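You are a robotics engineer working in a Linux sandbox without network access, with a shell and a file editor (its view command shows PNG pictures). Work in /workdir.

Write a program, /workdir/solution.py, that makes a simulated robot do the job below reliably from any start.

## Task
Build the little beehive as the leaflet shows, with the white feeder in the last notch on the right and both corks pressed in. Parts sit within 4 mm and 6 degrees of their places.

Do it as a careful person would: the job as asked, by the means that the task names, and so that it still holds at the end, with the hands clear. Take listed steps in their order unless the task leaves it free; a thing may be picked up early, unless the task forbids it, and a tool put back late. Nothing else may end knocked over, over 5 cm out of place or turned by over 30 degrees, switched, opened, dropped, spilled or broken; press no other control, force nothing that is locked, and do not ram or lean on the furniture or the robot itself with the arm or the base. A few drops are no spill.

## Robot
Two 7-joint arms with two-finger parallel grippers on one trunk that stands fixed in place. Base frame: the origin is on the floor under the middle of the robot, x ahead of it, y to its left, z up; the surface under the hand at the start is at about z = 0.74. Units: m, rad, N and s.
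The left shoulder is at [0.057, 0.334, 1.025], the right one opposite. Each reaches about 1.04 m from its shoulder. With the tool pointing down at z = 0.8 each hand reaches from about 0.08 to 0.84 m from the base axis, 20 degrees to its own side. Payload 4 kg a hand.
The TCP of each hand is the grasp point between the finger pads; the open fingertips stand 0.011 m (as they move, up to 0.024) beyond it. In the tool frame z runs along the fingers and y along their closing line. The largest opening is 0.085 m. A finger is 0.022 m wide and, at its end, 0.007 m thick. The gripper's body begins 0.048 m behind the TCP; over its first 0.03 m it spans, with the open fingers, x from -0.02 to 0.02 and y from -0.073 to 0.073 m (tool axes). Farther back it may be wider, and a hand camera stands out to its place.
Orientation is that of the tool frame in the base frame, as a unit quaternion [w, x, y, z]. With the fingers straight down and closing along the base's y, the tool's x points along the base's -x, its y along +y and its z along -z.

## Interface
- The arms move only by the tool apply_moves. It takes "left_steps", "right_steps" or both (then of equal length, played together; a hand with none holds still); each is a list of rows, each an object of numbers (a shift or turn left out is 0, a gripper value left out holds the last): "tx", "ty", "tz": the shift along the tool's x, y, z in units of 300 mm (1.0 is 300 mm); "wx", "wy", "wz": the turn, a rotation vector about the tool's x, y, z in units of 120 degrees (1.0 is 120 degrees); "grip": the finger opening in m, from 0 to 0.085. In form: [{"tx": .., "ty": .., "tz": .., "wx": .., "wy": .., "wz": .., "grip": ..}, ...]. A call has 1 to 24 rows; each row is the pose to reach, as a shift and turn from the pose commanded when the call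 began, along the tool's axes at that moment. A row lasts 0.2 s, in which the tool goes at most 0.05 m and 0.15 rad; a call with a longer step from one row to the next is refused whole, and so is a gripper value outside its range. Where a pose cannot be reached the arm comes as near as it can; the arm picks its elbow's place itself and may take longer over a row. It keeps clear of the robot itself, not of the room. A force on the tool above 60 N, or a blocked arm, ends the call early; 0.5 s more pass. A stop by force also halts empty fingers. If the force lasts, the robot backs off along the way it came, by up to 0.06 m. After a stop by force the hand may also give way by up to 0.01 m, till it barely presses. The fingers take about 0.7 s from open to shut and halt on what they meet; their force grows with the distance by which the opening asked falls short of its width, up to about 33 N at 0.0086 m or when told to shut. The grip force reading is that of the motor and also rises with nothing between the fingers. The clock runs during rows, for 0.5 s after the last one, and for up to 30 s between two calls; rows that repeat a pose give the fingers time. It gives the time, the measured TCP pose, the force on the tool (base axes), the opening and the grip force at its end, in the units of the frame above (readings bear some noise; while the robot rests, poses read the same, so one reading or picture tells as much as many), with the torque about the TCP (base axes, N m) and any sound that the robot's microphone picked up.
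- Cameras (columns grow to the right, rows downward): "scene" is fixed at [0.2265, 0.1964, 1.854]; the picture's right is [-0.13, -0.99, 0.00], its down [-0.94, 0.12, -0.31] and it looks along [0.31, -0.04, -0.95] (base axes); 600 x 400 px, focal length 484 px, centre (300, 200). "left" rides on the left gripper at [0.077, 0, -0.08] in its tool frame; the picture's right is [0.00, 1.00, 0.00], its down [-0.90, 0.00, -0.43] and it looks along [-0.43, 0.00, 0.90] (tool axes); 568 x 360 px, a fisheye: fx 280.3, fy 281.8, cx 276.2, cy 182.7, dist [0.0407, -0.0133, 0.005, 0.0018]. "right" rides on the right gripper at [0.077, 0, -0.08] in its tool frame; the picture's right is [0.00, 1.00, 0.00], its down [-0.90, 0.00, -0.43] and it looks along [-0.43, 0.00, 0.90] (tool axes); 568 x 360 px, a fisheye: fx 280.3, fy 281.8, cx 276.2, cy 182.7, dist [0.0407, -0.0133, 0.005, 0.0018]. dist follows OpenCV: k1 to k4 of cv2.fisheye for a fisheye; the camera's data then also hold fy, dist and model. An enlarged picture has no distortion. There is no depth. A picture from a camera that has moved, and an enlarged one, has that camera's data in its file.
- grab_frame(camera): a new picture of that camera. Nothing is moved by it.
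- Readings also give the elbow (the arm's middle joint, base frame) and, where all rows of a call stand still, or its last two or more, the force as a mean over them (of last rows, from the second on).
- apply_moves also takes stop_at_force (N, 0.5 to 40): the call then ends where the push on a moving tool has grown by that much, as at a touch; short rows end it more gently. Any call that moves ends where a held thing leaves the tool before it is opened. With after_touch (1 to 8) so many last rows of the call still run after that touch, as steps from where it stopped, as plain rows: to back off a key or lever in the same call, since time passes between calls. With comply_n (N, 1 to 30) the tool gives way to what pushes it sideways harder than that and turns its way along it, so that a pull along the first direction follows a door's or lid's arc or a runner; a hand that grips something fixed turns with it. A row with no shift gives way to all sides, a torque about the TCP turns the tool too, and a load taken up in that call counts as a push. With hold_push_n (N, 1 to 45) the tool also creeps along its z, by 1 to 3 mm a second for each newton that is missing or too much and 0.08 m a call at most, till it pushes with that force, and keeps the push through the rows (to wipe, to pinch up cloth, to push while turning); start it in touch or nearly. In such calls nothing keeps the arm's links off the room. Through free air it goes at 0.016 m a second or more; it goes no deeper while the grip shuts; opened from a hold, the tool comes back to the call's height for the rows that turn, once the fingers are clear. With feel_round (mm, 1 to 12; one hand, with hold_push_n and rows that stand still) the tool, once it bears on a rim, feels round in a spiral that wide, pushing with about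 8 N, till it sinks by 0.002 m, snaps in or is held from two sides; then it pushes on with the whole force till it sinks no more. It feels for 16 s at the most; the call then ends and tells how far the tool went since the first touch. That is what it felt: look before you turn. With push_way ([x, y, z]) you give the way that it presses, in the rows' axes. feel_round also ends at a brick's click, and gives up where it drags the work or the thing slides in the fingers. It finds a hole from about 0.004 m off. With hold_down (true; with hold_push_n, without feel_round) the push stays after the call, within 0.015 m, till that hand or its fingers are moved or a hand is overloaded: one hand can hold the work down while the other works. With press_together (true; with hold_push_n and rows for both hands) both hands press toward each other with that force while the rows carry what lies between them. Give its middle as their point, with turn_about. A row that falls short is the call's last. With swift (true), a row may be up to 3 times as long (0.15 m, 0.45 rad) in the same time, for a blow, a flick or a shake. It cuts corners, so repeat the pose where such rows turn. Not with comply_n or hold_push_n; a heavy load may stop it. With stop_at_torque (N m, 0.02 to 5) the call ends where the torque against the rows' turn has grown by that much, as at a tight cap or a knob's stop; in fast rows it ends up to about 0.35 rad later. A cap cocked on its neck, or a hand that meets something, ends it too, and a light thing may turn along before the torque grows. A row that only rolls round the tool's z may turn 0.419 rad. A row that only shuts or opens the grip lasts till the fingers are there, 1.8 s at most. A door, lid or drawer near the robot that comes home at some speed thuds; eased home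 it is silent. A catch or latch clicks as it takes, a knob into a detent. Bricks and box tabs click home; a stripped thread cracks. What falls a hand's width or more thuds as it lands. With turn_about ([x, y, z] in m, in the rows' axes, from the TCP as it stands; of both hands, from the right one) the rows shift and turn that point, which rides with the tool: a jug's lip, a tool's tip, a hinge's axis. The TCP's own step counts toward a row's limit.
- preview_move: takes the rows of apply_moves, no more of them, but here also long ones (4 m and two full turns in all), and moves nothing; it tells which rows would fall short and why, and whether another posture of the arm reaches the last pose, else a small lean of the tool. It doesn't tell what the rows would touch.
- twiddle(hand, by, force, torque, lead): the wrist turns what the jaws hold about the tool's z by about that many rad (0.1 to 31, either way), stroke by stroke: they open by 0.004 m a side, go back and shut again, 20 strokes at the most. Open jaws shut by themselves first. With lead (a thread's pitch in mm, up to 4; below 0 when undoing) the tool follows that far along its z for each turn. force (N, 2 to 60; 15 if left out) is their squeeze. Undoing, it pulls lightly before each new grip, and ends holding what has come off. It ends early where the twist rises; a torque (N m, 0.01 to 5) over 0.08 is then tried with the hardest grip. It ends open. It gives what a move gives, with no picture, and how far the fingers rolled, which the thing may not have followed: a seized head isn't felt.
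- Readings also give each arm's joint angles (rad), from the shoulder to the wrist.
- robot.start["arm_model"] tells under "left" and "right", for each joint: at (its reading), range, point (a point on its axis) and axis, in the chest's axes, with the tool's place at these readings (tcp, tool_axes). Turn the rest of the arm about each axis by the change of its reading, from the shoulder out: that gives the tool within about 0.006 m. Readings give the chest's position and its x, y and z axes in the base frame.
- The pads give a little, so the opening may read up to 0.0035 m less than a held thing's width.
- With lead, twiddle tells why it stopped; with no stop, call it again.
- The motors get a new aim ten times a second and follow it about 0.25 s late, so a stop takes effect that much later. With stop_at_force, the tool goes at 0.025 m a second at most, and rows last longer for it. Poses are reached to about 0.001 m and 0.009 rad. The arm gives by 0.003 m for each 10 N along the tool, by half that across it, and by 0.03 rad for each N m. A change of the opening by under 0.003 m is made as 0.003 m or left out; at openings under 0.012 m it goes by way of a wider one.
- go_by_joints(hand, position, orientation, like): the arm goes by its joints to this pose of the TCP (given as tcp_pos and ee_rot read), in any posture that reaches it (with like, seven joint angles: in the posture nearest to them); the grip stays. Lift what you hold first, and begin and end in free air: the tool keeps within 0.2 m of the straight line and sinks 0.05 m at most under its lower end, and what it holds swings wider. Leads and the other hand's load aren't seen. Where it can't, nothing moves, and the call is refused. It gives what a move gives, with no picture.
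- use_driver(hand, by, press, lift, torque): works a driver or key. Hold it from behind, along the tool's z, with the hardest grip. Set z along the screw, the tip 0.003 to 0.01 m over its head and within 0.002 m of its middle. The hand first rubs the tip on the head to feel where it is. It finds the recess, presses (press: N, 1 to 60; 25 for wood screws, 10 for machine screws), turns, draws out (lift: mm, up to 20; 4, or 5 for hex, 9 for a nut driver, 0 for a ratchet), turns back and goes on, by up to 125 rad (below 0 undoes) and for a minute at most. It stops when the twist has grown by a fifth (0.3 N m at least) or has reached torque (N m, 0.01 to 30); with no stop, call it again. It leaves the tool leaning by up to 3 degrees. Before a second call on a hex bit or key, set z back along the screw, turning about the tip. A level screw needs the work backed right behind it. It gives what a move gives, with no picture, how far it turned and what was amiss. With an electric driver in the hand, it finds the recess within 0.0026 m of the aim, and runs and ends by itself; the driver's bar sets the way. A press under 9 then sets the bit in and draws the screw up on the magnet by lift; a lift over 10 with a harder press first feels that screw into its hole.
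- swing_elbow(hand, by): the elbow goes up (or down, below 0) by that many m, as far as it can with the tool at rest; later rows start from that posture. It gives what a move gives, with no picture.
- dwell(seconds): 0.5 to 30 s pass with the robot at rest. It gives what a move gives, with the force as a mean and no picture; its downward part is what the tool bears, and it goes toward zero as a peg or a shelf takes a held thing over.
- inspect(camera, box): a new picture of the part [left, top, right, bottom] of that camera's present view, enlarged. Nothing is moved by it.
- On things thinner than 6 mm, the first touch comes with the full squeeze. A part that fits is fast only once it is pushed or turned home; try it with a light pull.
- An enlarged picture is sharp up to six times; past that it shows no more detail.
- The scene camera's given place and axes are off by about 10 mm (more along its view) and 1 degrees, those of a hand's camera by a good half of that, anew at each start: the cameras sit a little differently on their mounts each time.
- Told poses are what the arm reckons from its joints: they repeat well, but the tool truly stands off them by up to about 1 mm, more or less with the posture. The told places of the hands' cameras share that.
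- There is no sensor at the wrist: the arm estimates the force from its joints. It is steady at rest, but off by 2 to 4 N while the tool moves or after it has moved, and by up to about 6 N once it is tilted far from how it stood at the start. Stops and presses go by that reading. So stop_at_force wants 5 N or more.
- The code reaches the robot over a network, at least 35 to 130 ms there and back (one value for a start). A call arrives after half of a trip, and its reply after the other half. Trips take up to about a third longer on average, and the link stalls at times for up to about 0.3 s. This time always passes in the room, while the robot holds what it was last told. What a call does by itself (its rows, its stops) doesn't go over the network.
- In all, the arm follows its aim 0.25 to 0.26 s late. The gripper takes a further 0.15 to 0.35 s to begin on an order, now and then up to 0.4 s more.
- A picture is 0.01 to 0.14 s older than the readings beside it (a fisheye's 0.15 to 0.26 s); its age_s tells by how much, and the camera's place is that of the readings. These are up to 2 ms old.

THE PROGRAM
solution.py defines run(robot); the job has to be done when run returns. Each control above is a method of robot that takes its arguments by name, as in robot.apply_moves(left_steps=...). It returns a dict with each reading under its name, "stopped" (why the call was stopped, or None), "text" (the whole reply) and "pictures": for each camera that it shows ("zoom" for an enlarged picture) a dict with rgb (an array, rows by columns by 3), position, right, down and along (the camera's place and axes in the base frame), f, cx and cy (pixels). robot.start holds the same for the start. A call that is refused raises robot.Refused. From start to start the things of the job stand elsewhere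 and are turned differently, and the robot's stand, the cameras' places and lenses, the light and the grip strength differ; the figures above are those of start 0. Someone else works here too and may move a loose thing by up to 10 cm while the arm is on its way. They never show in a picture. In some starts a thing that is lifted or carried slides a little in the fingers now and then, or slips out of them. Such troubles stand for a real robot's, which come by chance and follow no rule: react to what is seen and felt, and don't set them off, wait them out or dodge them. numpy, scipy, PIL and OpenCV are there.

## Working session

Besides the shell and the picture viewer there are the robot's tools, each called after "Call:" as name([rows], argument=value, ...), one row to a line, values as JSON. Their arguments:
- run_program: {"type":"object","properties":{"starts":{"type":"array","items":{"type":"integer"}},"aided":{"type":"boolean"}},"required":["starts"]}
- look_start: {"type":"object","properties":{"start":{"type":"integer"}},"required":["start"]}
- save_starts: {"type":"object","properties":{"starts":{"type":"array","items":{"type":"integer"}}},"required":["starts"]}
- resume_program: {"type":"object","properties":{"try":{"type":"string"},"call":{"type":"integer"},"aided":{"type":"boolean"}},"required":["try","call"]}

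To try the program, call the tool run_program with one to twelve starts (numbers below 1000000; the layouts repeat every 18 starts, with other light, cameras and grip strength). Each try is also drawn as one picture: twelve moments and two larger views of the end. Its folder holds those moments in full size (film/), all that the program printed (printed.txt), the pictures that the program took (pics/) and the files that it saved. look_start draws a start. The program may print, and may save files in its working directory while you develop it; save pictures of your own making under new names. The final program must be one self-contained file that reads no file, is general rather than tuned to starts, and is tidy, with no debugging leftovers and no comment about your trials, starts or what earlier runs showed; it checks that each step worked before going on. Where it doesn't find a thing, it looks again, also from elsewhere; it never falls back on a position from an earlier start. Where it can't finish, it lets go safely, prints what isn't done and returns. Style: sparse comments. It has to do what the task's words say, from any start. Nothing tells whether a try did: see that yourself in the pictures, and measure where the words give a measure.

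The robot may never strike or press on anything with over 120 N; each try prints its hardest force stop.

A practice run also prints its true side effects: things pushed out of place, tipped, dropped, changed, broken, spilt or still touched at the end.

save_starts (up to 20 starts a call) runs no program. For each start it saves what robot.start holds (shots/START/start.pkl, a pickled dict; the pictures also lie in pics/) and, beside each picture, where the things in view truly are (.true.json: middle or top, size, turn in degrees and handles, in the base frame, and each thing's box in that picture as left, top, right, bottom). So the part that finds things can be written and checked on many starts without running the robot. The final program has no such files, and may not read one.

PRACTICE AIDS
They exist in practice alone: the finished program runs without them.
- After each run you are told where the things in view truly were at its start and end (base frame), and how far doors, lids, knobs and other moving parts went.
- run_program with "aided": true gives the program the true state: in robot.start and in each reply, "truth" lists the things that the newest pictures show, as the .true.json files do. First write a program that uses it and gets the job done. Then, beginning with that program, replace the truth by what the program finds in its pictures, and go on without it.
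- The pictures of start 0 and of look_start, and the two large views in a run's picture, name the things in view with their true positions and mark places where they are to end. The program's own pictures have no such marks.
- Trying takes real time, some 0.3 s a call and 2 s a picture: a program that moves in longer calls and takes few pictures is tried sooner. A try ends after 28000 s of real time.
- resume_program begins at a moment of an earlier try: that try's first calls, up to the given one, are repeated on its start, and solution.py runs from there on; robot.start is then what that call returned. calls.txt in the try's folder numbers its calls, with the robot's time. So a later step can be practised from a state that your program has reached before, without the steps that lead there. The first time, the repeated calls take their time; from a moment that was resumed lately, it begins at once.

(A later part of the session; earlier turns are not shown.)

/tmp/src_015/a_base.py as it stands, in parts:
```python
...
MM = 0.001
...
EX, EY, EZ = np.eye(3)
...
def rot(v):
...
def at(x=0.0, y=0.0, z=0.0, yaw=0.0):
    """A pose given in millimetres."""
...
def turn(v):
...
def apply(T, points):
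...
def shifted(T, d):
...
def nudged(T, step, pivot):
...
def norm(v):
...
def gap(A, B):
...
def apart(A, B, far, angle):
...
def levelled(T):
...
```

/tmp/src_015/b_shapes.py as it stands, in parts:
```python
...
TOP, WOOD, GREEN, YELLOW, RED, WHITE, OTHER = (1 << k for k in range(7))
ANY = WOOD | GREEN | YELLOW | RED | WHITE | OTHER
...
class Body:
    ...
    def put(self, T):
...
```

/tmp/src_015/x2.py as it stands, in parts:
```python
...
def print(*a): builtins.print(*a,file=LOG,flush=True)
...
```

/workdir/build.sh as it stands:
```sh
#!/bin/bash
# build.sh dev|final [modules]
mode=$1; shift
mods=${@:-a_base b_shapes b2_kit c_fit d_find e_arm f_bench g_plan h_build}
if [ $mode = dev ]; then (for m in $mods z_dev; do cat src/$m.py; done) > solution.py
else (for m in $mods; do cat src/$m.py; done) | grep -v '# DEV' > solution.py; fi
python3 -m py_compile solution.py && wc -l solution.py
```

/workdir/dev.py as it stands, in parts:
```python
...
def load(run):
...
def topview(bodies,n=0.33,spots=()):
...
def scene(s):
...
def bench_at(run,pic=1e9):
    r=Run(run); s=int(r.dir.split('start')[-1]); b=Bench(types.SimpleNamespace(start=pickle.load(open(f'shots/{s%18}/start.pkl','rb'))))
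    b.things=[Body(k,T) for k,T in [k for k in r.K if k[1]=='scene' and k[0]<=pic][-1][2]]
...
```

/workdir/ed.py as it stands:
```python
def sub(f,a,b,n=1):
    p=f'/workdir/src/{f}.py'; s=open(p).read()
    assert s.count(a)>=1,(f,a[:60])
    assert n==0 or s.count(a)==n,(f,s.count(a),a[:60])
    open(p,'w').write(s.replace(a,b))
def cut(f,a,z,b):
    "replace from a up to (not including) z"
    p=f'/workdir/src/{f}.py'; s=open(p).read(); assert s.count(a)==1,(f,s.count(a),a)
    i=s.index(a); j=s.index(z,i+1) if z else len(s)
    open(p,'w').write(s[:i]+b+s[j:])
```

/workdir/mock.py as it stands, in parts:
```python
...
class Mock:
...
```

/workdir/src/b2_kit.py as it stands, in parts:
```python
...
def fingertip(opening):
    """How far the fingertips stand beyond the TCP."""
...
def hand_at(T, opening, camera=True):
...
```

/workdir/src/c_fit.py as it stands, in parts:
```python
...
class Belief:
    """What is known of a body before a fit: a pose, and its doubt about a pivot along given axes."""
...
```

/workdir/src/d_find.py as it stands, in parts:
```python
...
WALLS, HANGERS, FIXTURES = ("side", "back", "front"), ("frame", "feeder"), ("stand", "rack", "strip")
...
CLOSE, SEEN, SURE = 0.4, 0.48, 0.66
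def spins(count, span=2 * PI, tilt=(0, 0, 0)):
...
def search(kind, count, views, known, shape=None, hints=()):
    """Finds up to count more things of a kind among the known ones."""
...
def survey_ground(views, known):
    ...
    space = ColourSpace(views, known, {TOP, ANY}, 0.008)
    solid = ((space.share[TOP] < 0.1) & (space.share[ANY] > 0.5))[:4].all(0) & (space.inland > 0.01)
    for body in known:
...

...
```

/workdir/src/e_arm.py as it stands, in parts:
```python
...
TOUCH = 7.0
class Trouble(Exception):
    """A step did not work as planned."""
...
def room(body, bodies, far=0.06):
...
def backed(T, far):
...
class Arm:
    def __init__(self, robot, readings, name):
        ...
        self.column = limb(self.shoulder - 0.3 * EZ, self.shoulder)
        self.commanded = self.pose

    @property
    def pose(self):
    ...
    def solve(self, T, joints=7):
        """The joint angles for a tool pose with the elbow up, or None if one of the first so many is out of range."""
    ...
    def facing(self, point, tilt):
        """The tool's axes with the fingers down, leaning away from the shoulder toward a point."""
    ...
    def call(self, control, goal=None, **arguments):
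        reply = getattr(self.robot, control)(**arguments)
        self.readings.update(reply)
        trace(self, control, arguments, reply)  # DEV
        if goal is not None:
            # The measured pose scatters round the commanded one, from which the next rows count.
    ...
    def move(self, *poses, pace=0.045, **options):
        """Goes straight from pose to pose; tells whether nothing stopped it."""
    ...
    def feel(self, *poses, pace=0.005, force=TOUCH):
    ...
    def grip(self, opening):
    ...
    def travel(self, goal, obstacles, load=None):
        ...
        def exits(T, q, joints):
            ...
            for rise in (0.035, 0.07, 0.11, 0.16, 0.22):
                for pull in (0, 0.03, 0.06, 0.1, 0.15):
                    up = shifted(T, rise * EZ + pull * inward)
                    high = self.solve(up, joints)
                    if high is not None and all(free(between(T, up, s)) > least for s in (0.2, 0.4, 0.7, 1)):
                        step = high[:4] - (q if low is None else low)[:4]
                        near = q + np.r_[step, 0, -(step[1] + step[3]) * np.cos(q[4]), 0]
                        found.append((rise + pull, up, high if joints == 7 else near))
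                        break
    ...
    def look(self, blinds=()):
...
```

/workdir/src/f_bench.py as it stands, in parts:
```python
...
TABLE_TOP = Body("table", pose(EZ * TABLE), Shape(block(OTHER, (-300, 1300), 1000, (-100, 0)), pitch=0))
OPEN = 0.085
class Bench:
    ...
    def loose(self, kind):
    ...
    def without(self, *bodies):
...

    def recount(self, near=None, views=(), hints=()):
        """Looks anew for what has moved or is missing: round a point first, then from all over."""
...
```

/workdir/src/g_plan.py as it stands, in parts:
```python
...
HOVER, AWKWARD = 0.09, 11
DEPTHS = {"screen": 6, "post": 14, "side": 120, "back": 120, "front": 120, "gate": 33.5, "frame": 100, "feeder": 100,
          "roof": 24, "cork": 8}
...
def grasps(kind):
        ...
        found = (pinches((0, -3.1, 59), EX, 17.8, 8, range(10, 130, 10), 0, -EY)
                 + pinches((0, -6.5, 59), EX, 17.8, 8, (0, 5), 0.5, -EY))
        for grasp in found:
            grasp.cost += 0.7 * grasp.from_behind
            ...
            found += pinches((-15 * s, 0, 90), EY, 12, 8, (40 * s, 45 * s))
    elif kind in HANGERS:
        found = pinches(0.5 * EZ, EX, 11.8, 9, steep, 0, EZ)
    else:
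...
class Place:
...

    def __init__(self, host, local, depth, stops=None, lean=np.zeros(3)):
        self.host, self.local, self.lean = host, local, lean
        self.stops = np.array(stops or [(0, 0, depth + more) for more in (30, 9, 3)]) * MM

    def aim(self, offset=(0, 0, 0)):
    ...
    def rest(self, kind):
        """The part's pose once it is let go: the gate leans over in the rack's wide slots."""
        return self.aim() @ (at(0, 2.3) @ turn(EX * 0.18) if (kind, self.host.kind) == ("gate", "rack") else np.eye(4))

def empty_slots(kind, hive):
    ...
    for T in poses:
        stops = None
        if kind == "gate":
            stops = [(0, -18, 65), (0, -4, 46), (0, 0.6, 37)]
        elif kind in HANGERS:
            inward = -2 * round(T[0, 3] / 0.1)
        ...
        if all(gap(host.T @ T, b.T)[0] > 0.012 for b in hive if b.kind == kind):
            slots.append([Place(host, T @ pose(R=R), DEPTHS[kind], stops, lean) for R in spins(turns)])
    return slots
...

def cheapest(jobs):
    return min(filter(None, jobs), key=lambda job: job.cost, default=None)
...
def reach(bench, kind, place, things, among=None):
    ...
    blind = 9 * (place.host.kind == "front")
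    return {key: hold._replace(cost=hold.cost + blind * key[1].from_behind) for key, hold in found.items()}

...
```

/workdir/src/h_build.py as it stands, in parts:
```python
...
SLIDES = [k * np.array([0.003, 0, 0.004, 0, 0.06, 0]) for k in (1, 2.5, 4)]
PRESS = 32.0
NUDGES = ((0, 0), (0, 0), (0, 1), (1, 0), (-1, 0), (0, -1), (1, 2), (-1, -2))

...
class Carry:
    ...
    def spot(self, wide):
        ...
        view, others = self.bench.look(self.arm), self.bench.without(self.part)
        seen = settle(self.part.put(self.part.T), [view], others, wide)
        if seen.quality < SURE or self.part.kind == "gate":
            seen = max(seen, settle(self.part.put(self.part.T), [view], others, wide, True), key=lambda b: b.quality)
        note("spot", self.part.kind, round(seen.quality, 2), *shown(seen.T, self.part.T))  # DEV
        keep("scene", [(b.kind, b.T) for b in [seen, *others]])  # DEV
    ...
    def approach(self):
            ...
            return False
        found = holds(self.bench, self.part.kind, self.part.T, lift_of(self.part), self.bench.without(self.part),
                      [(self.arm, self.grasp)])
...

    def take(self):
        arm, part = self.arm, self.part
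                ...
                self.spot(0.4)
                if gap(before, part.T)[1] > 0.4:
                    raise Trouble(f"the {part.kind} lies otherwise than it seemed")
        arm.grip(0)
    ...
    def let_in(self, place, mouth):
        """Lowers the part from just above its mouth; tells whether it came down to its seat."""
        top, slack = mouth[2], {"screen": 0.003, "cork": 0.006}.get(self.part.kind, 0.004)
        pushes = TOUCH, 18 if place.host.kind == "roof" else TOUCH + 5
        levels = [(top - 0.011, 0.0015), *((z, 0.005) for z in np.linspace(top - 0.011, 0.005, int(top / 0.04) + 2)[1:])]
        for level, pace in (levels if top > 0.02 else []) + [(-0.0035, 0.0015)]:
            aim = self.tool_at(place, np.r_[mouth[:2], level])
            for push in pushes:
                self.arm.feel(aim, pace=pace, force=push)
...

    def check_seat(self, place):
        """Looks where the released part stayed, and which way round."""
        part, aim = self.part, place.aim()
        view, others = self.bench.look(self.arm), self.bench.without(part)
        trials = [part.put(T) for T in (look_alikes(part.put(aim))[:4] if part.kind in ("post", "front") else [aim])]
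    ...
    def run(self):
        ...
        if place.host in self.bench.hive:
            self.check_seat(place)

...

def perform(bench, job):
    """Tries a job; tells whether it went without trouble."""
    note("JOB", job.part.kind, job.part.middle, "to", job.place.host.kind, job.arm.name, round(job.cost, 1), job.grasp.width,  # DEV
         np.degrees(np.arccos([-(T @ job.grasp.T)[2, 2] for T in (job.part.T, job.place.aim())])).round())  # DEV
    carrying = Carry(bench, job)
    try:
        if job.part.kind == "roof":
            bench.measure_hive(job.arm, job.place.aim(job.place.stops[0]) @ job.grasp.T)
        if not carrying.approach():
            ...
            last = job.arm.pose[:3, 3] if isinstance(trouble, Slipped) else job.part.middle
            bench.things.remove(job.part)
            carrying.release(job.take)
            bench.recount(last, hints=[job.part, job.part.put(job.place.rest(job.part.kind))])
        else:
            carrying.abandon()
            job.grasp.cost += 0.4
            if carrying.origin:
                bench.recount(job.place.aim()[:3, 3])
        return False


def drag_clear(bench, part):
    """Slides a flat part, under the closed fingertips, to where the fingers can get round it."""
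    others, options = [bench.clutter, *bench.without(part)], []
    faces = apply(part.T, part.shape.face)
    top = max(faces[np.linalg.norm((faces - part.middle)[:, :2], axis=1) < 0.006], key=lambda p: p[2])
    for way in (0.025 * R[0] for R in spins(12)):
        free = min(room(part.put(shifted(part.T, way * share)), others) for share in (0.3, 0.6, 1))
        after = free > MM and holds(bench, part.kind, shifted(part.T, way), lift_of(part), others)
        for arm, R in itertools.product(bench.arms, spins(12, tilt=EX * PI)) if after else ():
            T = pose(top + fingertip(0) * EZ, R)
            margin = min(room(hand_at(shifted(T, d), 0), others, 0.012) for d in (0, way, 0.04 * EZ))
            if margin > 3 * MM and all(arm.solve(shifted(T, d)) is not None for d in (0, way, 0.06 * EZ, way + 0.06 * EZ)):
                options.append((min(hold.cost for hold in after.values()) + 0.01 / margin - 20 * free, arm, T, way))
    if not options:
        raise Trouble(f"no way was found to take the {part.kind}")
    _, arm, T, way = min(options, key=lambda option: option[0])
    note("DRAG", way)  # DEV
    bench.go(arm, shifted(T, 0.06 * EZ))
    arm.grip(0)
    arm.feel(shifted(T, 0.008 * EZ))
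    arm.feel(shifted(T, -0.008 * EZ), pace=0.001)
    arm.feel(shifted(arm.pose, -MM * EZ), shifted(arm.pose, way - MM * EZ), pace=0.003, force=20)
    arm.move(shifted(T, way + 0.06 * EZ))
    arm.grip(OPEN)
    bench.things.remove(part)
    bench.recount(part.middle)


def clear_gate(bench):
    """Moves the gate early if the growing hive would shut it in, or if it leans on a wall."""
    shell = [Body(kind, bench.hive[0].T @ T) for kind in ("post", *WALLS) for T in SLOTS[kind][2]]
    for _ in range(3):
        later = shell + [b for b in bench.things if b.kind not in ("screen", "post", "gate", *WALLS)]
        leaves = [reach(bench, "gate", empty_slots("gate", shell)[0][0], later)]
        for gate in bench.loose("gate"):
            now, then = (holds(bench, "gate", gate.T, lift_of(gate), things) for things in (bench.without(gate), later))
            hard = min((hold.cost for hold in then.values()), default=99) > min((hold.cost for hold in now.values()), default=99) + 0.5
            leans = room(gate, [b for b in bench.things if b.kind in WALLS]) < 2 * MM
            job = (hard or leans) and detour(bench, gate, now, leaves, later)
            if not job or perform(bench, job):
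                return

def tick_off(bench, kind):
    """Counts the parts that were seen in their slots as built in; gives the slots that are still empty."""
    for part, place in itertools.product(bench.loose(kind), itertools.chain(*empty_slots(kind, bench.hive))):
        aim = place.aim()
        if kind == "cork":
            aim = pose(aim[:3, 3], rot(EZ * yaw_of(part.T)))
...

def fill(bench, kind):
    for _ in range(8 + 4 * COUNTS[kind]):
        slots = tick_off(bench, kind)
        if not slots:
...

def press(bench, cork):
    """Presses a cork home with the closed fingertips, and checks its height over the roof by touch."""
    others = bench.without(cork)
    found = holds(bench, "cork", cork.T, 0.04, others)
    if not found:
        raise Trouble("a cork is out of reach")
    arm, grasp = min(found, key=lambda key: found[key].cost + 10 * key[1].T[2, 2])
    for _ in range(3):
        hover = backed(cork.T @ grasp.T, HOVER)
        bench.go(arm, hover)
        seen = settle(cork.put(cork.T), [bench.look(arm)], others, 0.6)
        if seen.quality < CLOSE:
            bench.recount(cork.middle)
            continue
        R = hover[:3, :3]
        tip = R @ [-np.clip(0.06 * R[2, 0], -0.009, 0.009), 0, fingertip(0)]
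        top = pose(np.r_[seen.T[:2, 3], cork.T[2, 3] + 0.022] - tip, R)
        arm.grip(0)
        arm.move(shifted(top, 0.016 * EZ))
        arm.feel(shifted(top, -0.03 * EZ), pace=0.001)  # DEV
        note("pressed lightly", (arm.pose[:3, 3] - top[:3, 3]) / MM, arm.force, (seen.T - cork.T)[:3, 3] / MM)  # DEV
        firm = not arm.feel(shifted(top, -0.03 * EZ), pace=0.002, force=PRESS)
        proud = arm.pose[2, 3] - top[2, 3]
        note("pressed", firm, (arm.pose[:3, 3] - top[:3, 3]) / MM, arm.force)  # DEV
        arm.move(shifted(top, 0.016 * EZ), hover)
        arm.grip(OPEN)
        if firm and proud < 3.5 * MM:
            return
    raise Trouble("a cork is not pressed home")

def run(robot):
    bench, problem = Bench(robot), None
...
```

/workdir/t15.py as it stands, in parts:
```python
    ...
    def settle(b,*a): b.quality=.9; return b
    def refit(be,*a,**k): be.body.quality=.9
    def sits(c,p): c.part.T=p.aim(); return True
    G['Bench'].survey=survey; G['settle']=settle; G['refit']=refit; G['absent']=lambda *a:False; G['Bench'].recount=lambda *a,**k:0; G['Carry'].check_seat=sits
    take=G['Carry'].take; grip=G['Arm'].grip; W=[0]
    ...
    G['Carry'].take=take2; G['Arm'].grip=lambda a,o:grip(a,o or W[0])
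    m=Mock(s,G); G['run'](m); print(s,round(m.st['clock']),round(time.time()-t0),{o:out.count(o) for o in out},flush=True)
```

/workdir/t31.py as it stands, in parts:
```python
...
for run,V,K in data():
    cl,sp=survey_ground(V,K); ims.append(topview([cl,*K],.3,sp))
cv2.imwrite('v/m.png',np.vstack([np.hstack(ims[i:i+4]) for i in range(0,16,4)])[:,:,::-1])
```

View /workdir/v/m.png

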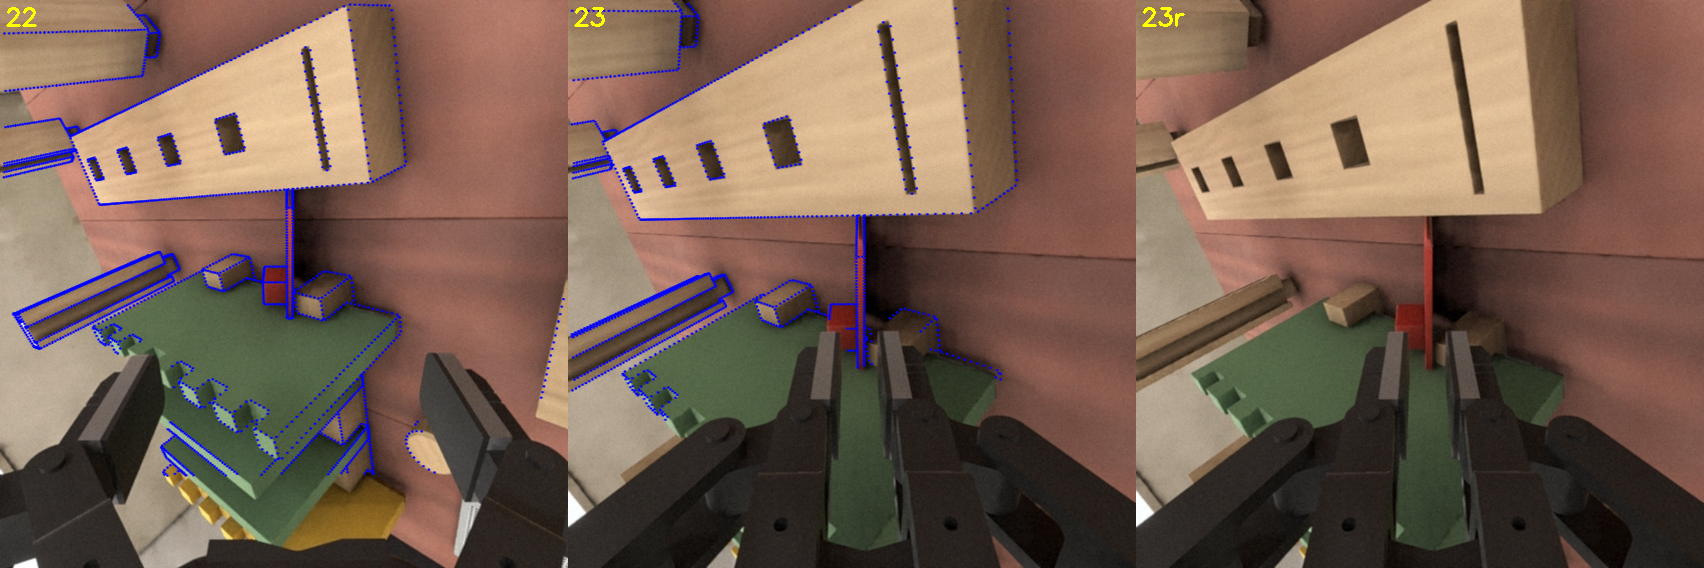

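```bash
cd /workdir && python3 - <<'E'
from ed import *
sub('d_find','''((space.share[TOP] < 0.1) & (space.share[ANY] > 0.5))[:4].all(0) & (space.inland > 0.01)''','''(space.share[TOP][:5].mean(0) < 0.22) & (space.share[ANY][:5].min(0) > 0.5) & (space.inland > 0.01)''')
cut('h_build','''        seen = settle(self.part.put(self.part.T), [view], others, wide)
''','''        note("spot"''','''        seen = self.part.put(self.part.T)
        refit(Belief(seen, wide * np.array([0.002, 0.002, 0.001, 0.015, 0.015, 0.04])), view, others)
        for free in (False, True):
            if seen.quality < SURE + 0.06 or wide == 1 and not free:
                trial = settle(self.part.put(self.part.T), [view], others, wide, free)
                if trial.quality > seen.quality + (0.05 if gap(trial.T, seen.T)[1] < 1 else -0.03):
                    seen = trial
''')
cut('h_build','''        found = holds(self.bench, self.part.kind, self.part.T, lift_of''','''    def take(''','''        return self.still_fits(before)

    def still_fits(self, before):
        found = holds(self.bench, self.part.kind, self.part.T, lift_of(self.part), self.bench.without(self.part),
                      [(self.arm, self.grasp)])
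        for hold in found.values():
            self.job = self.job._replace(take=hold.opening)
        return bool(found) and gap(before, self.part.T)[1] < 0.4

''')
sub('h_build','''                if gap(before, part.T)[1] > 0.4:
''','''                if apart(before, part.T, 0.002, 0.03) and not self.still_fits(before):
''')
sub('h_build','''            if carrying.origin:
                bench.recount(job.place.aim()[:3, 3])
''','''            bench.find_anew(job.part)
            if carrying.origin:
                bench.recount(job.place.aim()[:3, 3])
''')
sub('h_build','''            bench.things.remove(job.part)
            carrying.release(job.take)
            bench.recount(last, hints=[job.part, job.part.put(job.place.rest(job.part.kind))])
''','''            carrying.release(job.take)
            bench.find_anew(job.part, last, job.place.rest(job.part.kind))
''')
sub('f_bench','''    def recount(self,''','''    def find_anew(self, part, near=None, *poses):
        self.things, self.hive = self.without(part), [b for b in self.hive if b is not part]
        self.recount(part.middle if near is None else near, hints=[part, *map(part.put, poses)])

    def recount(self,''')
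cut('h_build','def drag_clear','def tick_off','''def drag_clear(bench, part):
    """Slides a part, under the closed fingertips, toward where the fingers can get round it."""
    others, options = [bench.clutter, *bench.without(part)], []
    faces = apply(part.T, part.shape.face)
    spread = np.linalg.norm((faces - part.middle)[:, :2], axis=1)
    top, now = max(faces[spread < spread.min() + 0.005], key=lambda p: p[2]), min(room(part, others), MM)
    for way in (0.025 * R[0] for R in spins(12)):
        free = min(room(part.put(shifted(part.T, way * share)), others) for share in (0.3, 0.6, 1))
        if free < now - 0.5 * MM or np.linalg.norm((bench.spots - top - way)[:, :2], axis=1).min() > 0.06:
            continue
        after = least_cost(holds(bench, part.kind, shifted(part.T, way), lift_of(part), others))
        for arm, R in itertools.product(bench.arms, spins(12)):
            for tilt in (0, 0.3, 0.6):
                R = arm.facing(top, tilt) @ R
                T = pose(top - lowest_tip(R), R)
                margin = min(room(hand_at(shifted(T, d), 0), others, 0.012) for d in (0, way, 0.04 * EZ))
                if margin > 3 * MM and all(arm.solve(shifted(T, d)) is not None for d in (0, way, 0.06 * EZ, way + 0.06 * EZ)):
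                    options.append((min(after, 6) + tilt + 0.01 / margin - 40 * free, arm, T, way))
                    break
    if not options:
        raise Trouble(f"no way was found to take the {part.kind}")
    _, arm, T, way = min(options, key=lambda option: option[0])
    note("DRAG", way)  # DEV
    bench.go(arm, shifted(T, 0.06 * EZ))
    arm.grip(0)
    arm.feel(shifted(T, 0.008 * EZ))
    arm.feel(shifted(T, -0.008 * EZ), pace=0.001)
    arm.feel(shifted(arm.pose, -MM * EZ), shifted(arm.pose, way - MM * EZ), pace=0.003, force=20)
    arm.move(shifted(T, way + 0.06 * EZ))
    arm.grip(OPEN)


def outlook(bench, kind, T):
    """What will stand on the table when a kind's turn comes, with the floor at that pose, and the kind's slots."""
    hive = [Body("floor", T)]
    for earlier in itertools.takewhile(kind.__ne__, SLOTS):
        hive += [Body(earlier, slot[0].aim()) for slot in empty_slots(earlier, hive)]
    gone = {kind, *(b.kind for b in hive)}
    return hive + [b for b in bench.things if b.kind not in gone], empty_slots(kind, hive)


def in_reach(bench, T, spare):
    """Whether the arms can fill all slots of a hive that stands at that pose, or a little farther off."""
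    for kind in ("gate", "back", "front", "side", *HANGERS, "roof"):
        later, slots = outlook(bench, kind, shifted(T, spare * EX))
        among = None
        for part in bench.loose(kind)[:1] * (kind != "gate"):
            among = holds(bench, kind, part.T, lift_of(part), later) or None
        if not all(any(least_cost(reach(bench, kind, place, later, among)) < 8 for place in slot) for slot in slots):
            return False
    return True


def draw_near(bench):
    """Sets the floor a little nearer if a slot of the hive would be out of reach."""
    for _ in range(3):
        floor = bench.hive[0]
        if in_reach(bench, floor.T, 0.002):
            return
        others = bench.without(floor)
        takes, job = holds(bench, "floor", floor.T, lift_of(floor), others), None
        moves = itertools.product((0.015, 0.03, 0.044, 0.07, 0.1), (0, 0.5, -0.5, 1, -1, 1.5, -1.5), (0, 0.2, -0.2, 0.45, -0.45))
        for far, heading, angle in sorted(moves, key=lambda move: move[0] + 0.05 * abs(move[2])):
            T = nudged(levelled(floor.T), np.r_[-far * rot(EZ * heading)[0], EZ * angle], floor.T[:3, 3])
            if room(floor.put(T), others) > 0.012 and in_reach(bench, T, 0.012):
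                place = Place(TABLE_TOP, inv(TABLE_TOP.T) @ T, 2)
                job = cheapest(pair_up(floor, takes, place, reach(bench, "floor", place, others, takes)))
                if job:
                    break
        if not job:
            return
        if perform(bench, job):
            bench.find_anew(floor)
        if not bench.hive:
            raise Trouble("the floor was not found")


def clear_early(bench, kind):
    """Moves small parts aside if the growing hive would shut them in, or if they rest on the walls."""
    for _ in range(4):
        (later, slots), jobs = outlook(bench, kind, bench.hive[0].T), []
        for part in bench.loose(kind):
            now, then = (holds(bench, kind, part.T, lift_of(part), things) for things in (bench.without(part), later))
            if least_cost(then) > least_cost(now) + 0.5 or room(part, [b for b in bench.things if b.kind in WALLS]) < 2 * MM:
                jobs.append(detour(bench, part, now, [reach(bench, kind, place, later) for place in slots[0]], later))
        if not any(jobs):
            return
        perform(bench, cheapest(jobs))


''')
sub('h_build','''        clear_gate(bench)
''','''        draw_near(bench)
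        for kind in ("gate", "cork"):
            clear_early(bench, kind)
''')
sub('h_build','''        if job:
            perform(bench, job)
        else:
            drag_clear(bench, bench.loose(kind)[0])
''','''        if job:
            perform(bench, job)
        else:
            if stuck and kind not in WALLS + HANGERS:
                drag_clear(bench, bench.loose(kind)[0])
            bench.find_anew(bench.loose(kind)[0])
        stuck = not job
''')
sub('h_build','''def fill(bench, kind):
''','''def fill(bench, kind):
    stuck = False
''')
sub('h_build','''        pushes = TOUCH, 18 if place.host.kind == "roof" else TOUCH + 5
''','')
sub('h_build','for push in pushes:','for push in (TOUCH, TOUCH + 5):')
sub('h_build','{"screen": 0.003, "cork": 0.006}','{"screen": 0.003, "cork": 0.005}')
cut('h_build','def press(','def run(robot)','''def press(bench, cork):
    """Presses a cork with the closed fingertips until it snaps home, or sinks no further."""
    others = bench.without(cork)
    found = holds(bench, "cork", cork.T, 0.04, others)
    if not found:
        raise Trouble("a cork is out of reach")
    arm, grasp = min(found, key=lambda key: found[key].cost + 10 * key[1].T[2, 2])
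    for force in (32, 32, 40, 40):
        hover = backed(cork.T @ grasp.T, HOVER)
        bench.go(arm, hover)
        seen = settle(cork.put(cork.T), [bench.look(arm)], others, 0.6)
        if seen.quality < CLOSE:
            bench.recount(cork.middle)
            continue
        top = pose(np.r_[seen.T[:2, 3], cork.T[2, 3] + 0.022] - lowest_tip(hover), hover[:3, :3])
        arm.grip(0)
        arm.move(shifted(top, 0.016 * EZ))
        firm = not arm.feel(shifted(top, -0.03 * EZ), pace=0.002, force=force)
        snapped, proud = "snap" in arm.heard, arm.pose[2, 3] - top[2, 3]
        note("pressed", firm, snapped, (arm.pose[:3, 3] - top[:3, 3]) / MM)  # DEV
        arm.move(shifted(top, 0.016 * EZ), hover)
        arm.grip(OPEN)
        if snapped or firm and force == 40 and proud < 3 * MM:
            return
    raise Trouble("a cork is not pressed home")


''')
sub('h_build','PRESS = 32.0\n','')
sub('h_build','def refit(','''def lowest_tip(R):
    """From the TCP to where the closed fingertips first touch a level face."""
    return R[:3, :3] @ [-np.clip(0.06 * R[2, 0], -0.009, 0.009), 0, fingertip(0)]


def refit(''')
sub('e_arm','''        self.readings.update(reply)
''','''        self.readings.update(reply)
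        self.heard = str(reply.get("heard", ""))
''')
sub('e_arm','self.commanded = self.pose\n','self.commanded, self.heard = self.pose, ""\n')
sub('g_plan','def cheapest(','''def least_cost(found):
    return min((hold.cost for hold in found.values()), default=99)


def cheapest(''')
sub('g_plan','DEPTHS = {"screen"','DEPTHS = {"floor": 0, "screen"')
sub('g_plan','''    elif kind in HANGERS:
        found = pinches(0.5''','''    elif kind == "floor":
        found = pinches((0, 57.75, 14), EY, 62.5, 9, steep)
        found += [g for s in (1, -1) for g in pinches((82 * s, 0, 14), EX, 72, 9, steep, 0.5)]
    elif kind in HANGERS:
        found = pinches(0.5''')
E
sed -i "s/G\['Carry'\].check_seat=sits/G['Carry'].check_seat=sits; G['Bench'].find_anew=lambda *a:0/" t15.py
sed -i 's/                R = arm.facing(top, tilt) @ R/                R = arm.facing(top, tilt) @ roll/; s/for arm, R in itertools.product(bench.arms, spins(12)):/for arm, roll in itertools.product(bench.arms, spins(12)):/' src/h_build.py
cat >> t31.py <<'E'
E
python3 - <<'E'
s=open('/workdir/t31.py').read()
s=s.replace("ims.append(topview([cl,*K],.3,sp))","ims.append(topview([cl,*K],.3,sp)); pickle.dump(([(b.kind,b.T) for b in K],list(zip(cl.shape.lo,cl.shape.hi,cl.shape.colours)),sp),open('v/known%s.pkl'%run.split('start')[-1],'wb'))")
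open('/workdir/t31.py','w').write(s)
s=open('/workdir/t15.py').read()
s=s.replace("    m=Mock(s,G)","""    dc=G['drag_clear']
    def drag(b,p):
        dc(b,p); p.T=G['shifted'](p.T,np.array(out[-1].split('[')[1][:-1].split(),float))
    G['drag_clear']=drag
    m=Mock(s,G)""")
open('/workdir/t15.py','w').write(s)
E
timeout 300 python3 t31.py; ./build.sh dev; (V=1 timeout 400 python3 t15.py 16 3 8 > /tmp/m1.txt 2>&1 & V=1 timeout 400 python3 t15.py 4 12 0 > /tmp/m2.txt 2>&1; wait); grep -h -v -E 'JOB (post|frame|side|back|front|feeder|screen|roof|cork).* to (floor|roof)|not pressed' /tmp/m1.txt /tmp/m2.txt | cut -c1-300
```

```text
2021 solution.py
Stopped: too many tries with the gate. Not done: 1 x gate, 5 x frame, 1 x feeder, 1 x roof, 2 x cork, pressing the corks.
16 504 131 {'DRAG [0.025 0.    0.   ]': 1, 'DRAG [ 0.022 -0.012  0.   ]': 1, 'DRAG [ 0.    -0.025  0.   ]': 5, 'DRAG [ 0.013 -0.022  0.   ]': 1, 'DRAG [-0.012 -0.022  0.   ]': 1, 'DRAG [-0.     0.025  0.   ]': 2}
JOB gate [0.331 0.227 0.743] to rack left 5.6 0.045 [34. 25.]
JOB gate [0.524 0.228 0.774] to front right 2.3 0.0178 [45. 20.]
3 896 61 {'DRAG [-0.012 -0.022  0.   ]': 1}
JOB cork [ 0.528 -0.153  0.751] to table right 3.3 0.03 [0. 0.]
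JOB gate [0.408 0.415 0.742] to rack left 6.0 0.045 [34. 25.]
JOB gate [0.516 0.219 0.774] to front right 2.3 0.0178 [45. 20.]
8 884 90 {}
JOB post [0.903 0.348 0.756] to table left 7.3 0.03 [30. 30.]
JOB gate [0.413 0.191 0.743] to rack right 5.8 0.045 [23. 35.]
JOB gate [0.469 0.305 0.774] to front left 3.0 0.0178 [35. 10.]
4 873 54 {}
JOB gate [0.519 0.181 0.764] to table left 11.6 0.0031000000000000003 [43. 10.]
JOB gate [0.388 0.018 0.763] to table left 8.2 0.0176 [0. 0.]
JOB gate [ 0.388 -0.174  0.762] to rack right 5.5 0.0176 [40. 52.]
JOB gate [0.346 0.26  0.774] to front left 2.5 0.0178 [45. 20.]
12 910 69 {}
JOB gate [ 0.657 -0.063  0.749] to table right 5.4 0.0178 [10. 10.]
JOB gate [0.452 0.21  0.749] to front left 3.2 0.0178 [40. 50.]
0 823 58 {}
```

View /workdir/v/m.png

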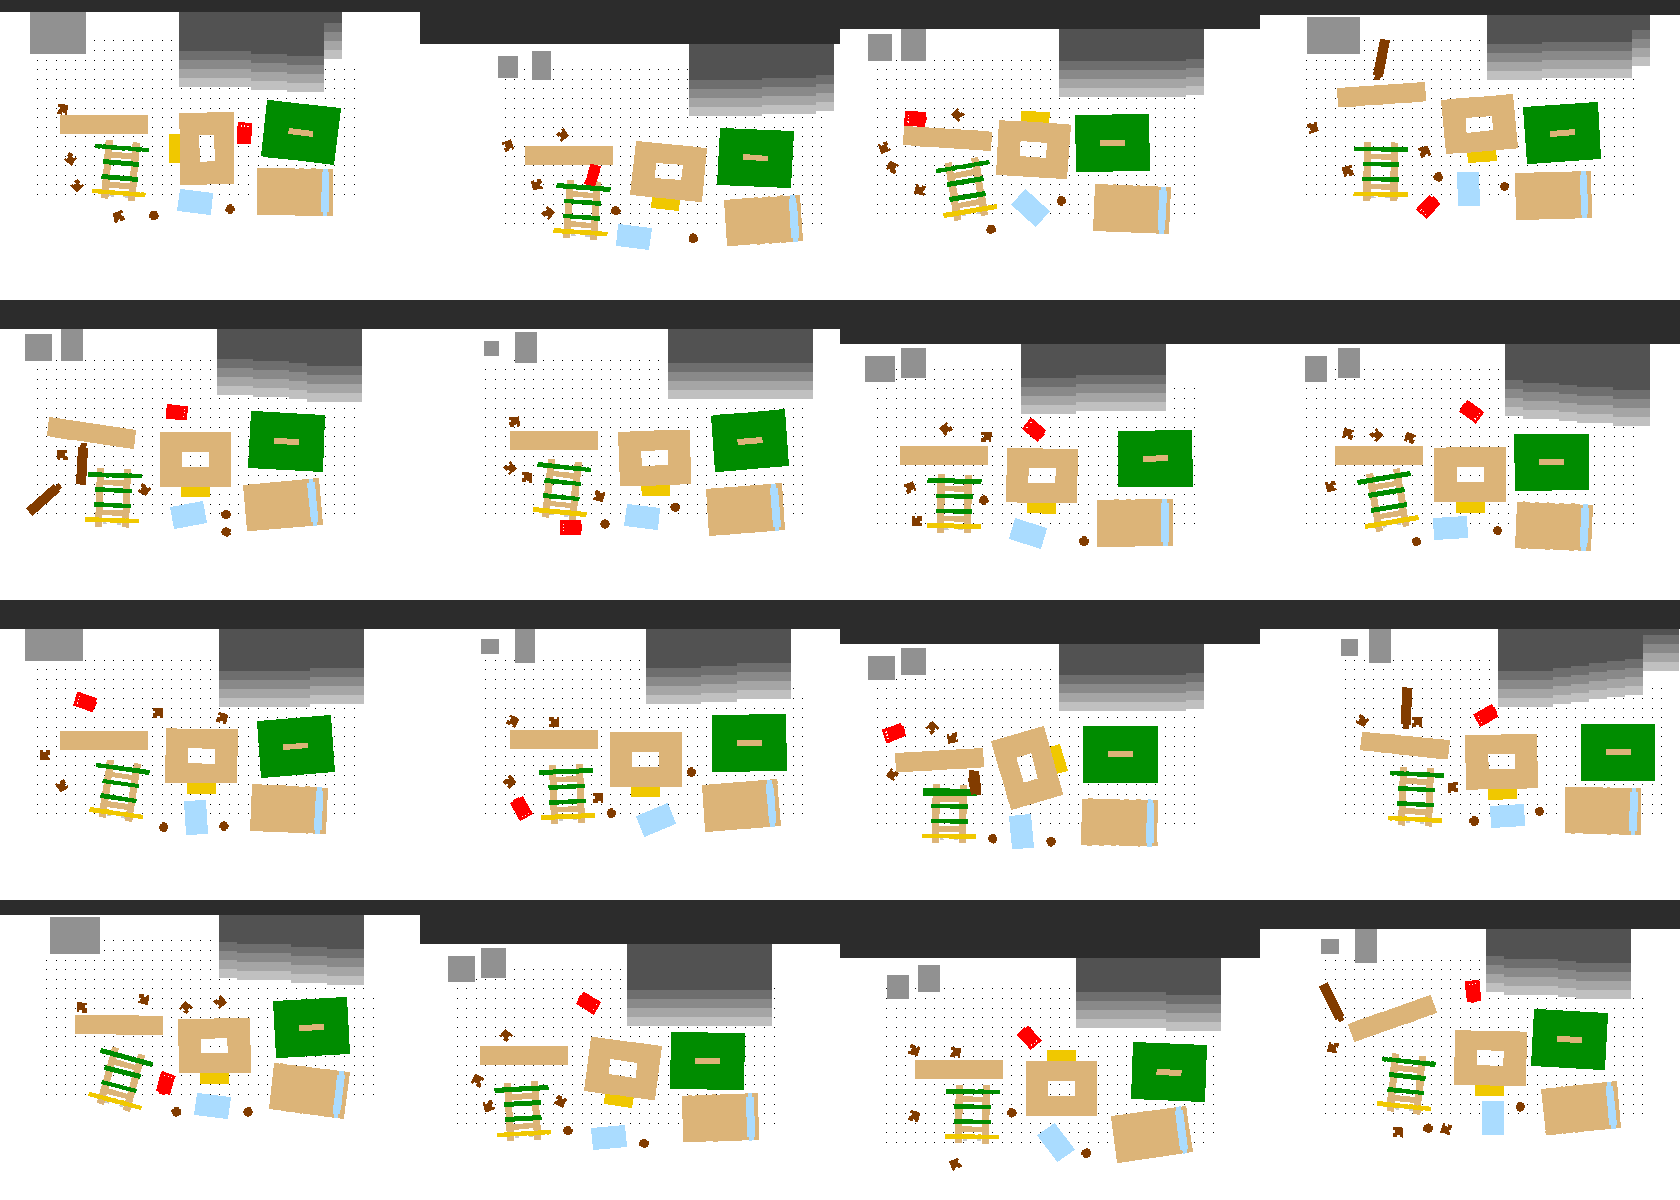

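```bash
cd /workdir && cat > t33.py <<'E'
exec(open('dev.py').read())
s=int(sys.argv[1]); b=Bench(types.SimpleNamespace(start=pickle.load(open(f'shots/{s%18}/start.pkl','rb'))))
b.things,b.clutter,b.spots=scene(s); b.hive=b.loose('floor'); floor=b.hive[0]; O=b.without(floor)
print(len(grasps('floor')),len(holds(b,'floor',floor.T,.02,O)),room(floor,O))
G=grasps('gate'); f=lambda H:sorted((a.name[0],G.index(g),round(g.width*1000),round(h.cost,1)) for (a,g),h in H.items())
for far in(0,.015,.03,.044,.07):
    T=shifted(floor.T,-far*EX); later,slots=outlook(b,'gate',T)
    print(far,round(room(floor.put(T),O),3),in_reach(b,T,0),f(reach(b,'gate',slots[0][0],later)))
E
timeout 200 python3 t33.py 16; timeout 200 python3 t33.py 13
```

```text
30 32 0.01917452732925637
0 0.019 False []
0.015 0.019 False []
0.03 0.014 True [('l', 26, 18, 12.2), ('l', 27, 18, 2.5)]
0.044 0.003 True [('l', 26, 18, 12.1), ('l', 27, 18, 2.3)]
0.07 -0.001 True [('l', 0, 18, 11.7), ('l', 1, 18, 1.9), ('l', 26, 18, 12.1), ('l', 27, 18, 2.2)]
30 56 0.02679449826370256
0 0.027 True [('l', 0, 18, 11.5), ('l', 1, 18, 1.8), ('l', 26, 18, 12.0), ('l', 27, 18, 2.2), ('r', 0, 18, 11.5), ('r', 1, 18, 1.8), ('r', 26, 18, 11.9), ('r', 27, 18, 2.2)]
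0.015 0.012 True [('l', 0, 18, 11.5), ('l', 1, 18, 1.8), ('l', 26, 18, 12.0), ('l', 27, 18, 2.2), ('r', 0, 18, 11.5), ('r', 1, 18, 1.8), ('r', 26, 18, 11.9), ('r', 27, 18, 2.2)]
0.03 0.001 True [('l', 0, 18, 11.5), ('l', 1, 18, 1.8), ('l', 2, 18, 11.3), ('l', 3, 18, 1.6), ('l', 26, 18, 11.9), ('l', 27, 18, 2.2), ('r', 0, 18, 11.5), ('r', 1, 18, 1.8), ('r', 26, 18, 11.9), ('r', 27, 18, 2.2)]
0.044 -0.001 True [('l', 0, 18, 11.5), ('l', 1, 18, 1.8), ('l', 2, 18, 11.0), ('l', 3, 18, 1.3), ('l', 26, 18, 11.9), ('l', 27, 18, 2.2), ('r', 0, 18, 11.5), ('r', 1, 18, 1.8), ('r', 2, 18, 11.2), ('r', 3, 18, 1.5), ('r', 26, 18, 11.9), ('r', 27, 18, 2.2)]
0.07 -0.002 True [('l', 0, 18, 11.5), ('l', 1, 18, 1.7), ('l', 2, 18, 10.9), ('l', 3, 18, 1.2), ('l', 26, 18, 11.9), ('l', 27, 18, 2.2), ('r', 0, 18, 11.5), ('r', 1, 18, 1.8), ('r', 2, 18, 11.0), ('r', 3, 18, 1.3), ('r', 26, 18, 11.9), ('r', 27, 18, 2.2)]
```

```bash
cd /workdir && python3 - <<'E'
from ed import *
sub('g_plan','stops=None, lean=np.zeros(3)):\n        self.host, self.local, self.lean = host, local, lean\n','stops=None, lean=np.zeros(3), fall=0):\n        self.host, self.local, self.lean, self.fall = host, at(z=fall) @ local, lean, fall\n')
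sub('g_plan','''for more in (30, 9, 3)]) * MM
''','''for more in (30, 9, 3)]) * MM - fall * MM * EZ
''')
sub('g_plan','''        return self.aim() @ (at(0, 2.3) @ turn(EX * 0.18) if (kind, self.host.kind) == ("gate", "rack") else np.eye(4))''','''        return self.aim() @ (at(0, 2.3) @ turn(EX * 0.18) if (kind, self.host.kind) == ("gate", "rack") else at(z=-self.fall))''')
sub('g_plan','''        stops = None
        if kind == "gate":
            stops = [(0, -18, 65), (0, -4, 46), (0, 0.6, 37)]
''','''        stops, falls = None, [0]
        if kind == "gate":
            # A hand that reaches over the wall has to let the gate slide the last bit.
            stops, falls = [(0, -18, 65), (0, -4, 46), (0, 0.6, 37)], [0, 12]
''')
sub('g_plan','stops, lean) for R in spins(turns)])','stops, lean, fall) for R in spins(turns) for fall in falls])')
sub('g_plan','''                 + pinches((0, -6.5, 59), EX, 17.8, 8, (0, 5), 0.5, -EY))
''','''                 + [g for y, z, tilt in ((-6.5, 59, 5), (-3.1, 61, 0), (-4, 62, -5), (-7, 62, -10))
                    for g in pinches((0, y, z), EX, 17.8, 8, [tilt], 0.5, -EY)])
''')
sub('g_plan','hold.cost + blind * key[1].from_behind)','hold.cost + blind * key[1].from_behind + 0.2 * place.fall)')
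sub('h_build','part, aim = self.part, place.aim()\n        view','part, aim = self.part, self.part.T\n        view')
sub('h_build','def check_seat(self, place):','def check_seat(self):')
sub('h_build','self.check_seat(place)','self.check_seat()')
sub('h_build','''        aim = place.aim()
        if kind == "cork":''','''        aim = place.rest(kind)
        if kind == "cork":''')
sub('h_build','room(floor.put(T), others) > 0.012','room(floor.put(T), others) > 0.008')
E
sed -i 's/def sits(c,p): c.part.T=p.aim(); return True/def sits(c): pass/' t15.py; sed -i "s/f(reach(b,'gate',slots\[0\]\[0\],later))/f(reach(b,'gate',slots[0][1],later))/" t33.py; ./build.sh dev;  (V=1 timeout 400 python3 t15.py 16 13 > /tmp/m1.txt 2>&1 & timeout 200 python3 t33.py 16 | cut -c1-250; wait); grep -h -v -E 'JOB (post|frame|side|back|front|feeder|screen|roof|cork).* to (floor|roof)|not pressed' /tmp/m1.txt | cut -c1-300
```

```text
2023 solution.py
30 32 0.01917452732925637
0 0.019 True [('l', 26, 18, 15.9), ('l', 27, 18, 6.2)]
0.015 0.019 True [('l', 26, 18, 15.9), ('l', 27, 18, 6.1)]
0.03 0.014 True [('l', 24, 18, 14.4), ('l', 25, 18, 4.7), ('l', 26, 18, 15.9), ('l', 27, 18, 6.0)]
0.044 0.003 True [('l', 24, 18, 14.3), ('l', 25, 18, 4.5), ('l', 26, 18, 15.9), ('l', 27, 18, 6.0)]
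0.07 -0.001 True [('l', 0, 18, 13.6), ('l', 1, 18, 3.9), ('l', 24, 18, 14.3), ('l', 25, 18, 4.4), ('l', 26, 18, 15.9), ('l', 27, 18, 6.0)]
JOB gate [0.73  0.499 0.744] to strip left 10.5 0.045 [23. 50.]
JOB gate [0.632 0.263 0.782] to front left 7.3 0.0178 [0. 0.]
JOB gate [0.632 0.263 0.778] to front left 8.1 0.0178 [0. 0.]
JOB gate [0.632 0.263 0.775] to front left 8.9 0.0178 [0. 0.]
JOB gate [0.632 0.263 0.771] to front left 9.7 0.0178 [0. 0.]
JOB gate [0.632 0.263 0.768] to front left 10.5 0.0178 [0. 0.]
JOB gate [0.632 0.263 0.764] to front left 11.3 0.0178 [0. 0.]
JOB gate [0.632 0.263 0.761] to front left 12.2 0.0178 [0. 0.]
JOB gate [0.632 0.263 0.757] to front left 13.3 0.0178 [0. 0.]
JOB gate [0.632 0.263 0.754] to front left 14.8 0.0178 [0. 0.]
Stopped: too many tries with the gate. Not done: 1 x gate, 5 x frame, 1 x feeder, 1 x roof, 2 x cork, pressing the corks.
16 645 143 {'DRAG [0.025 0.    0.   ]': 1, 'TROUBLE no free way for the arm': 9}
JOB gate [0.643 0.122 0.744] to strip left 7.1 0.045 [14. 60.]
JOB gate [0.535 0.225 0.782] to front left 3.7 0.0178 [5. 5.]
13 859 69 {}
```

```bash
cd /workdir && python3 - <<'E'
from ed import *
sub('e_arm','''                for pull in (0, 0.03, 0.06, 0.1, 0.15):
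                    up = shifted(T, rise * EZ + pull * inward)
''','''                for pull, lean in ((0, 0), (0.03, 0), (0, 0.12), (0.06, 0), (0, 0.25), (0.1, 0), (0.06, 0.25), (0.15, 0)):
                    up = nudged(T, np.r_[rise * EZ + pull * inward, lean * np.cross(EZ, inward)], T[:3, 3])
''')
sub('e_arm','found.append((rise + pull, up,','found.append((rise + pull + 0.3 * lean, up,')
sub('e_arm','-(step[1] + step[3]) * np.cos(q[4])','-(step[1] + step[3] + lean) * np.cos(q[4])')
E
cat > t34.py <<'E'
exec(open('dev.py').read())
W=Body('front',np.eye(4)); part=Body('gate',np.eye(4))
for y,z,tilt in((-6.5,59,5),(-3.1,61,0),(-4,62,0),(-4,62,-5),(-6,62,-5),(-7,62,-5),(-7,62,-10),(-9,62,-10)):
    g=pinches((0,y,z),EX,17.8,8,[tilt],.5,-EY)[1]
    print(y,z,tilt,[round(room(hand_at(at(0,-6.4,f)@g.T,.026),[W])*1000,1) for f in(0,8,12,16,20,24)],round(room(hand_at(g.T,.026),[part])*1000,1))
E
python3 t34.py
```

```text
-6.5 59 5 [2.8, 2.8, 3.6, 6.4, 8.6, 8.6] 4.1
-3.1 61 0 [-3.4, -2.6, 1.4, 5.0, 5.0, 5.0] 1.6
-4 62 0 [-3.1, -1.6, 2.4, 5.9, 5.9, 5.9] 2.5
-4 62 -5 [-3.7, -3.3, 0.7, 3.5, 3.7, 4.0] 1.4
-6 62 -5 [-2.7, -3.3, 0.7, 4.7, 5.6, 6.0] 3.4
-7 62 -5 [-2.7, -3.3, 0.7, 4.7, 6.6, 6.9] 4.1
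-7 62 -10 [-4.2, -5.2, -1.2, 2.8, 4.1, 5.0] 3.0
-9 62 -10 [-4.2, -4.7, -1.2, 2.8, 6.1, 7.0] 4.1
```

```bash
cd /workdir && python3 - <<'E'
from ed import *
sub('g_plan','((-6.5, 59, 5), (-3.1, 61, 0), (-4, 62, -5), (-7, 62, -10))','((-6.5, 59, 5), (-3.5, 62, 0), (-5, 62, -5), (-7, 62, -10))')
sub('g_plan','(0, 0.6, 37)], [0, 12]','(0, 0.6, 37)], [0, 16]')
sub('g_plan','0.2 * place.fall','0.1 * place.fall')
E
./build.sh dev; (V=1 timeout 400 python3 t15.py 16 > /tmp/m1.txt 2>&1 & V=1 timeout 400 python3 t15.py 4 15 > /tmp/m2.txt 2>&1; wait); grep -h -v -E 'JOB (post|frame|side|back|front|feeder|screen|roof|cork).* to (floor|roof)|not pressed' /tmp/m1.txt /tmp/m2.txt | cut -c1-300
```

```text
2023 solution.py
JOB gate [0.73  0.499 0.744] to strip left 7.7 0.045 [23. 50.]
JOB gate [0.632 0.263 0.782] to front left 4.5 0.0178 [0. 0.]
16 824 63 {'DRAG [0.025 0.    0.   ]': 1}
JOB post [0.903 0.348 0.756] to table left 7.3 0.03 [30. 30.]
JOB gate [0.413 0.191 0.743] to rack right 5.8 0.045 [23. 35.]
JOB gate [0.469 0.305 0.774] to front left 3.0 0.0178 [35. 10.]
4 873 55 {}
JOB post [0.759 0.51  0.755] to table left 5.5 0.03 [15. 15.]
JOB gate [0.797 0.041 0.744] to rack right 6.2 0.045 [24. 35.]
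JOB gate [0.475 0.22  0.775] to front left 3.3 0.0178 [35. 10.]
SHORT left [0.502 0.217 1.021] [ 0.202  0.864 -0.009  0.783 -0.067  2.042 -0.126]
15 901 67 {}
```

```bash
cd /workdir && cat > t35.py <<'E'
exec(open('dev.py').read())
exec(open('t30.py').read().split('ims=[]; D={}')[1].split('for run,V,K in data')[0])
for run,V,K in data():
    print(run,end=' '); search('cork',2,V[:22],[k for k in K if k.kind!='cork'])
E
timeout 400 python3 t35.py
```

```text
017_start0 search cork [0.62, 0.63, 0.25, 0.31, 0.27, 0.25]
017_start12 search cork [0.86, 0.83]
017_start16 search cork [0.8, 0.85]
017_start4 search cork [0.87, 0.75]
015_start1 search cork [0.79, 0.81]
015_start3 search cork [0.87, 0.88]
015_start9 search cork [0.79, 0.86]
014_start2 search cork [0.81, 0.82]
014_start7 search cork [0.74, 0.75]
014_start8 search cork [0.83, 0.79]
014_start14 search cork [0.72, 0.74]
5 search cork [0.79, 0.84]
10 search cork [0.85, 0.84]
11 search cork [0.79, 0.85]
13 search cork [0.81, 0.84]
15 search cork [0.88, 0.8]
```

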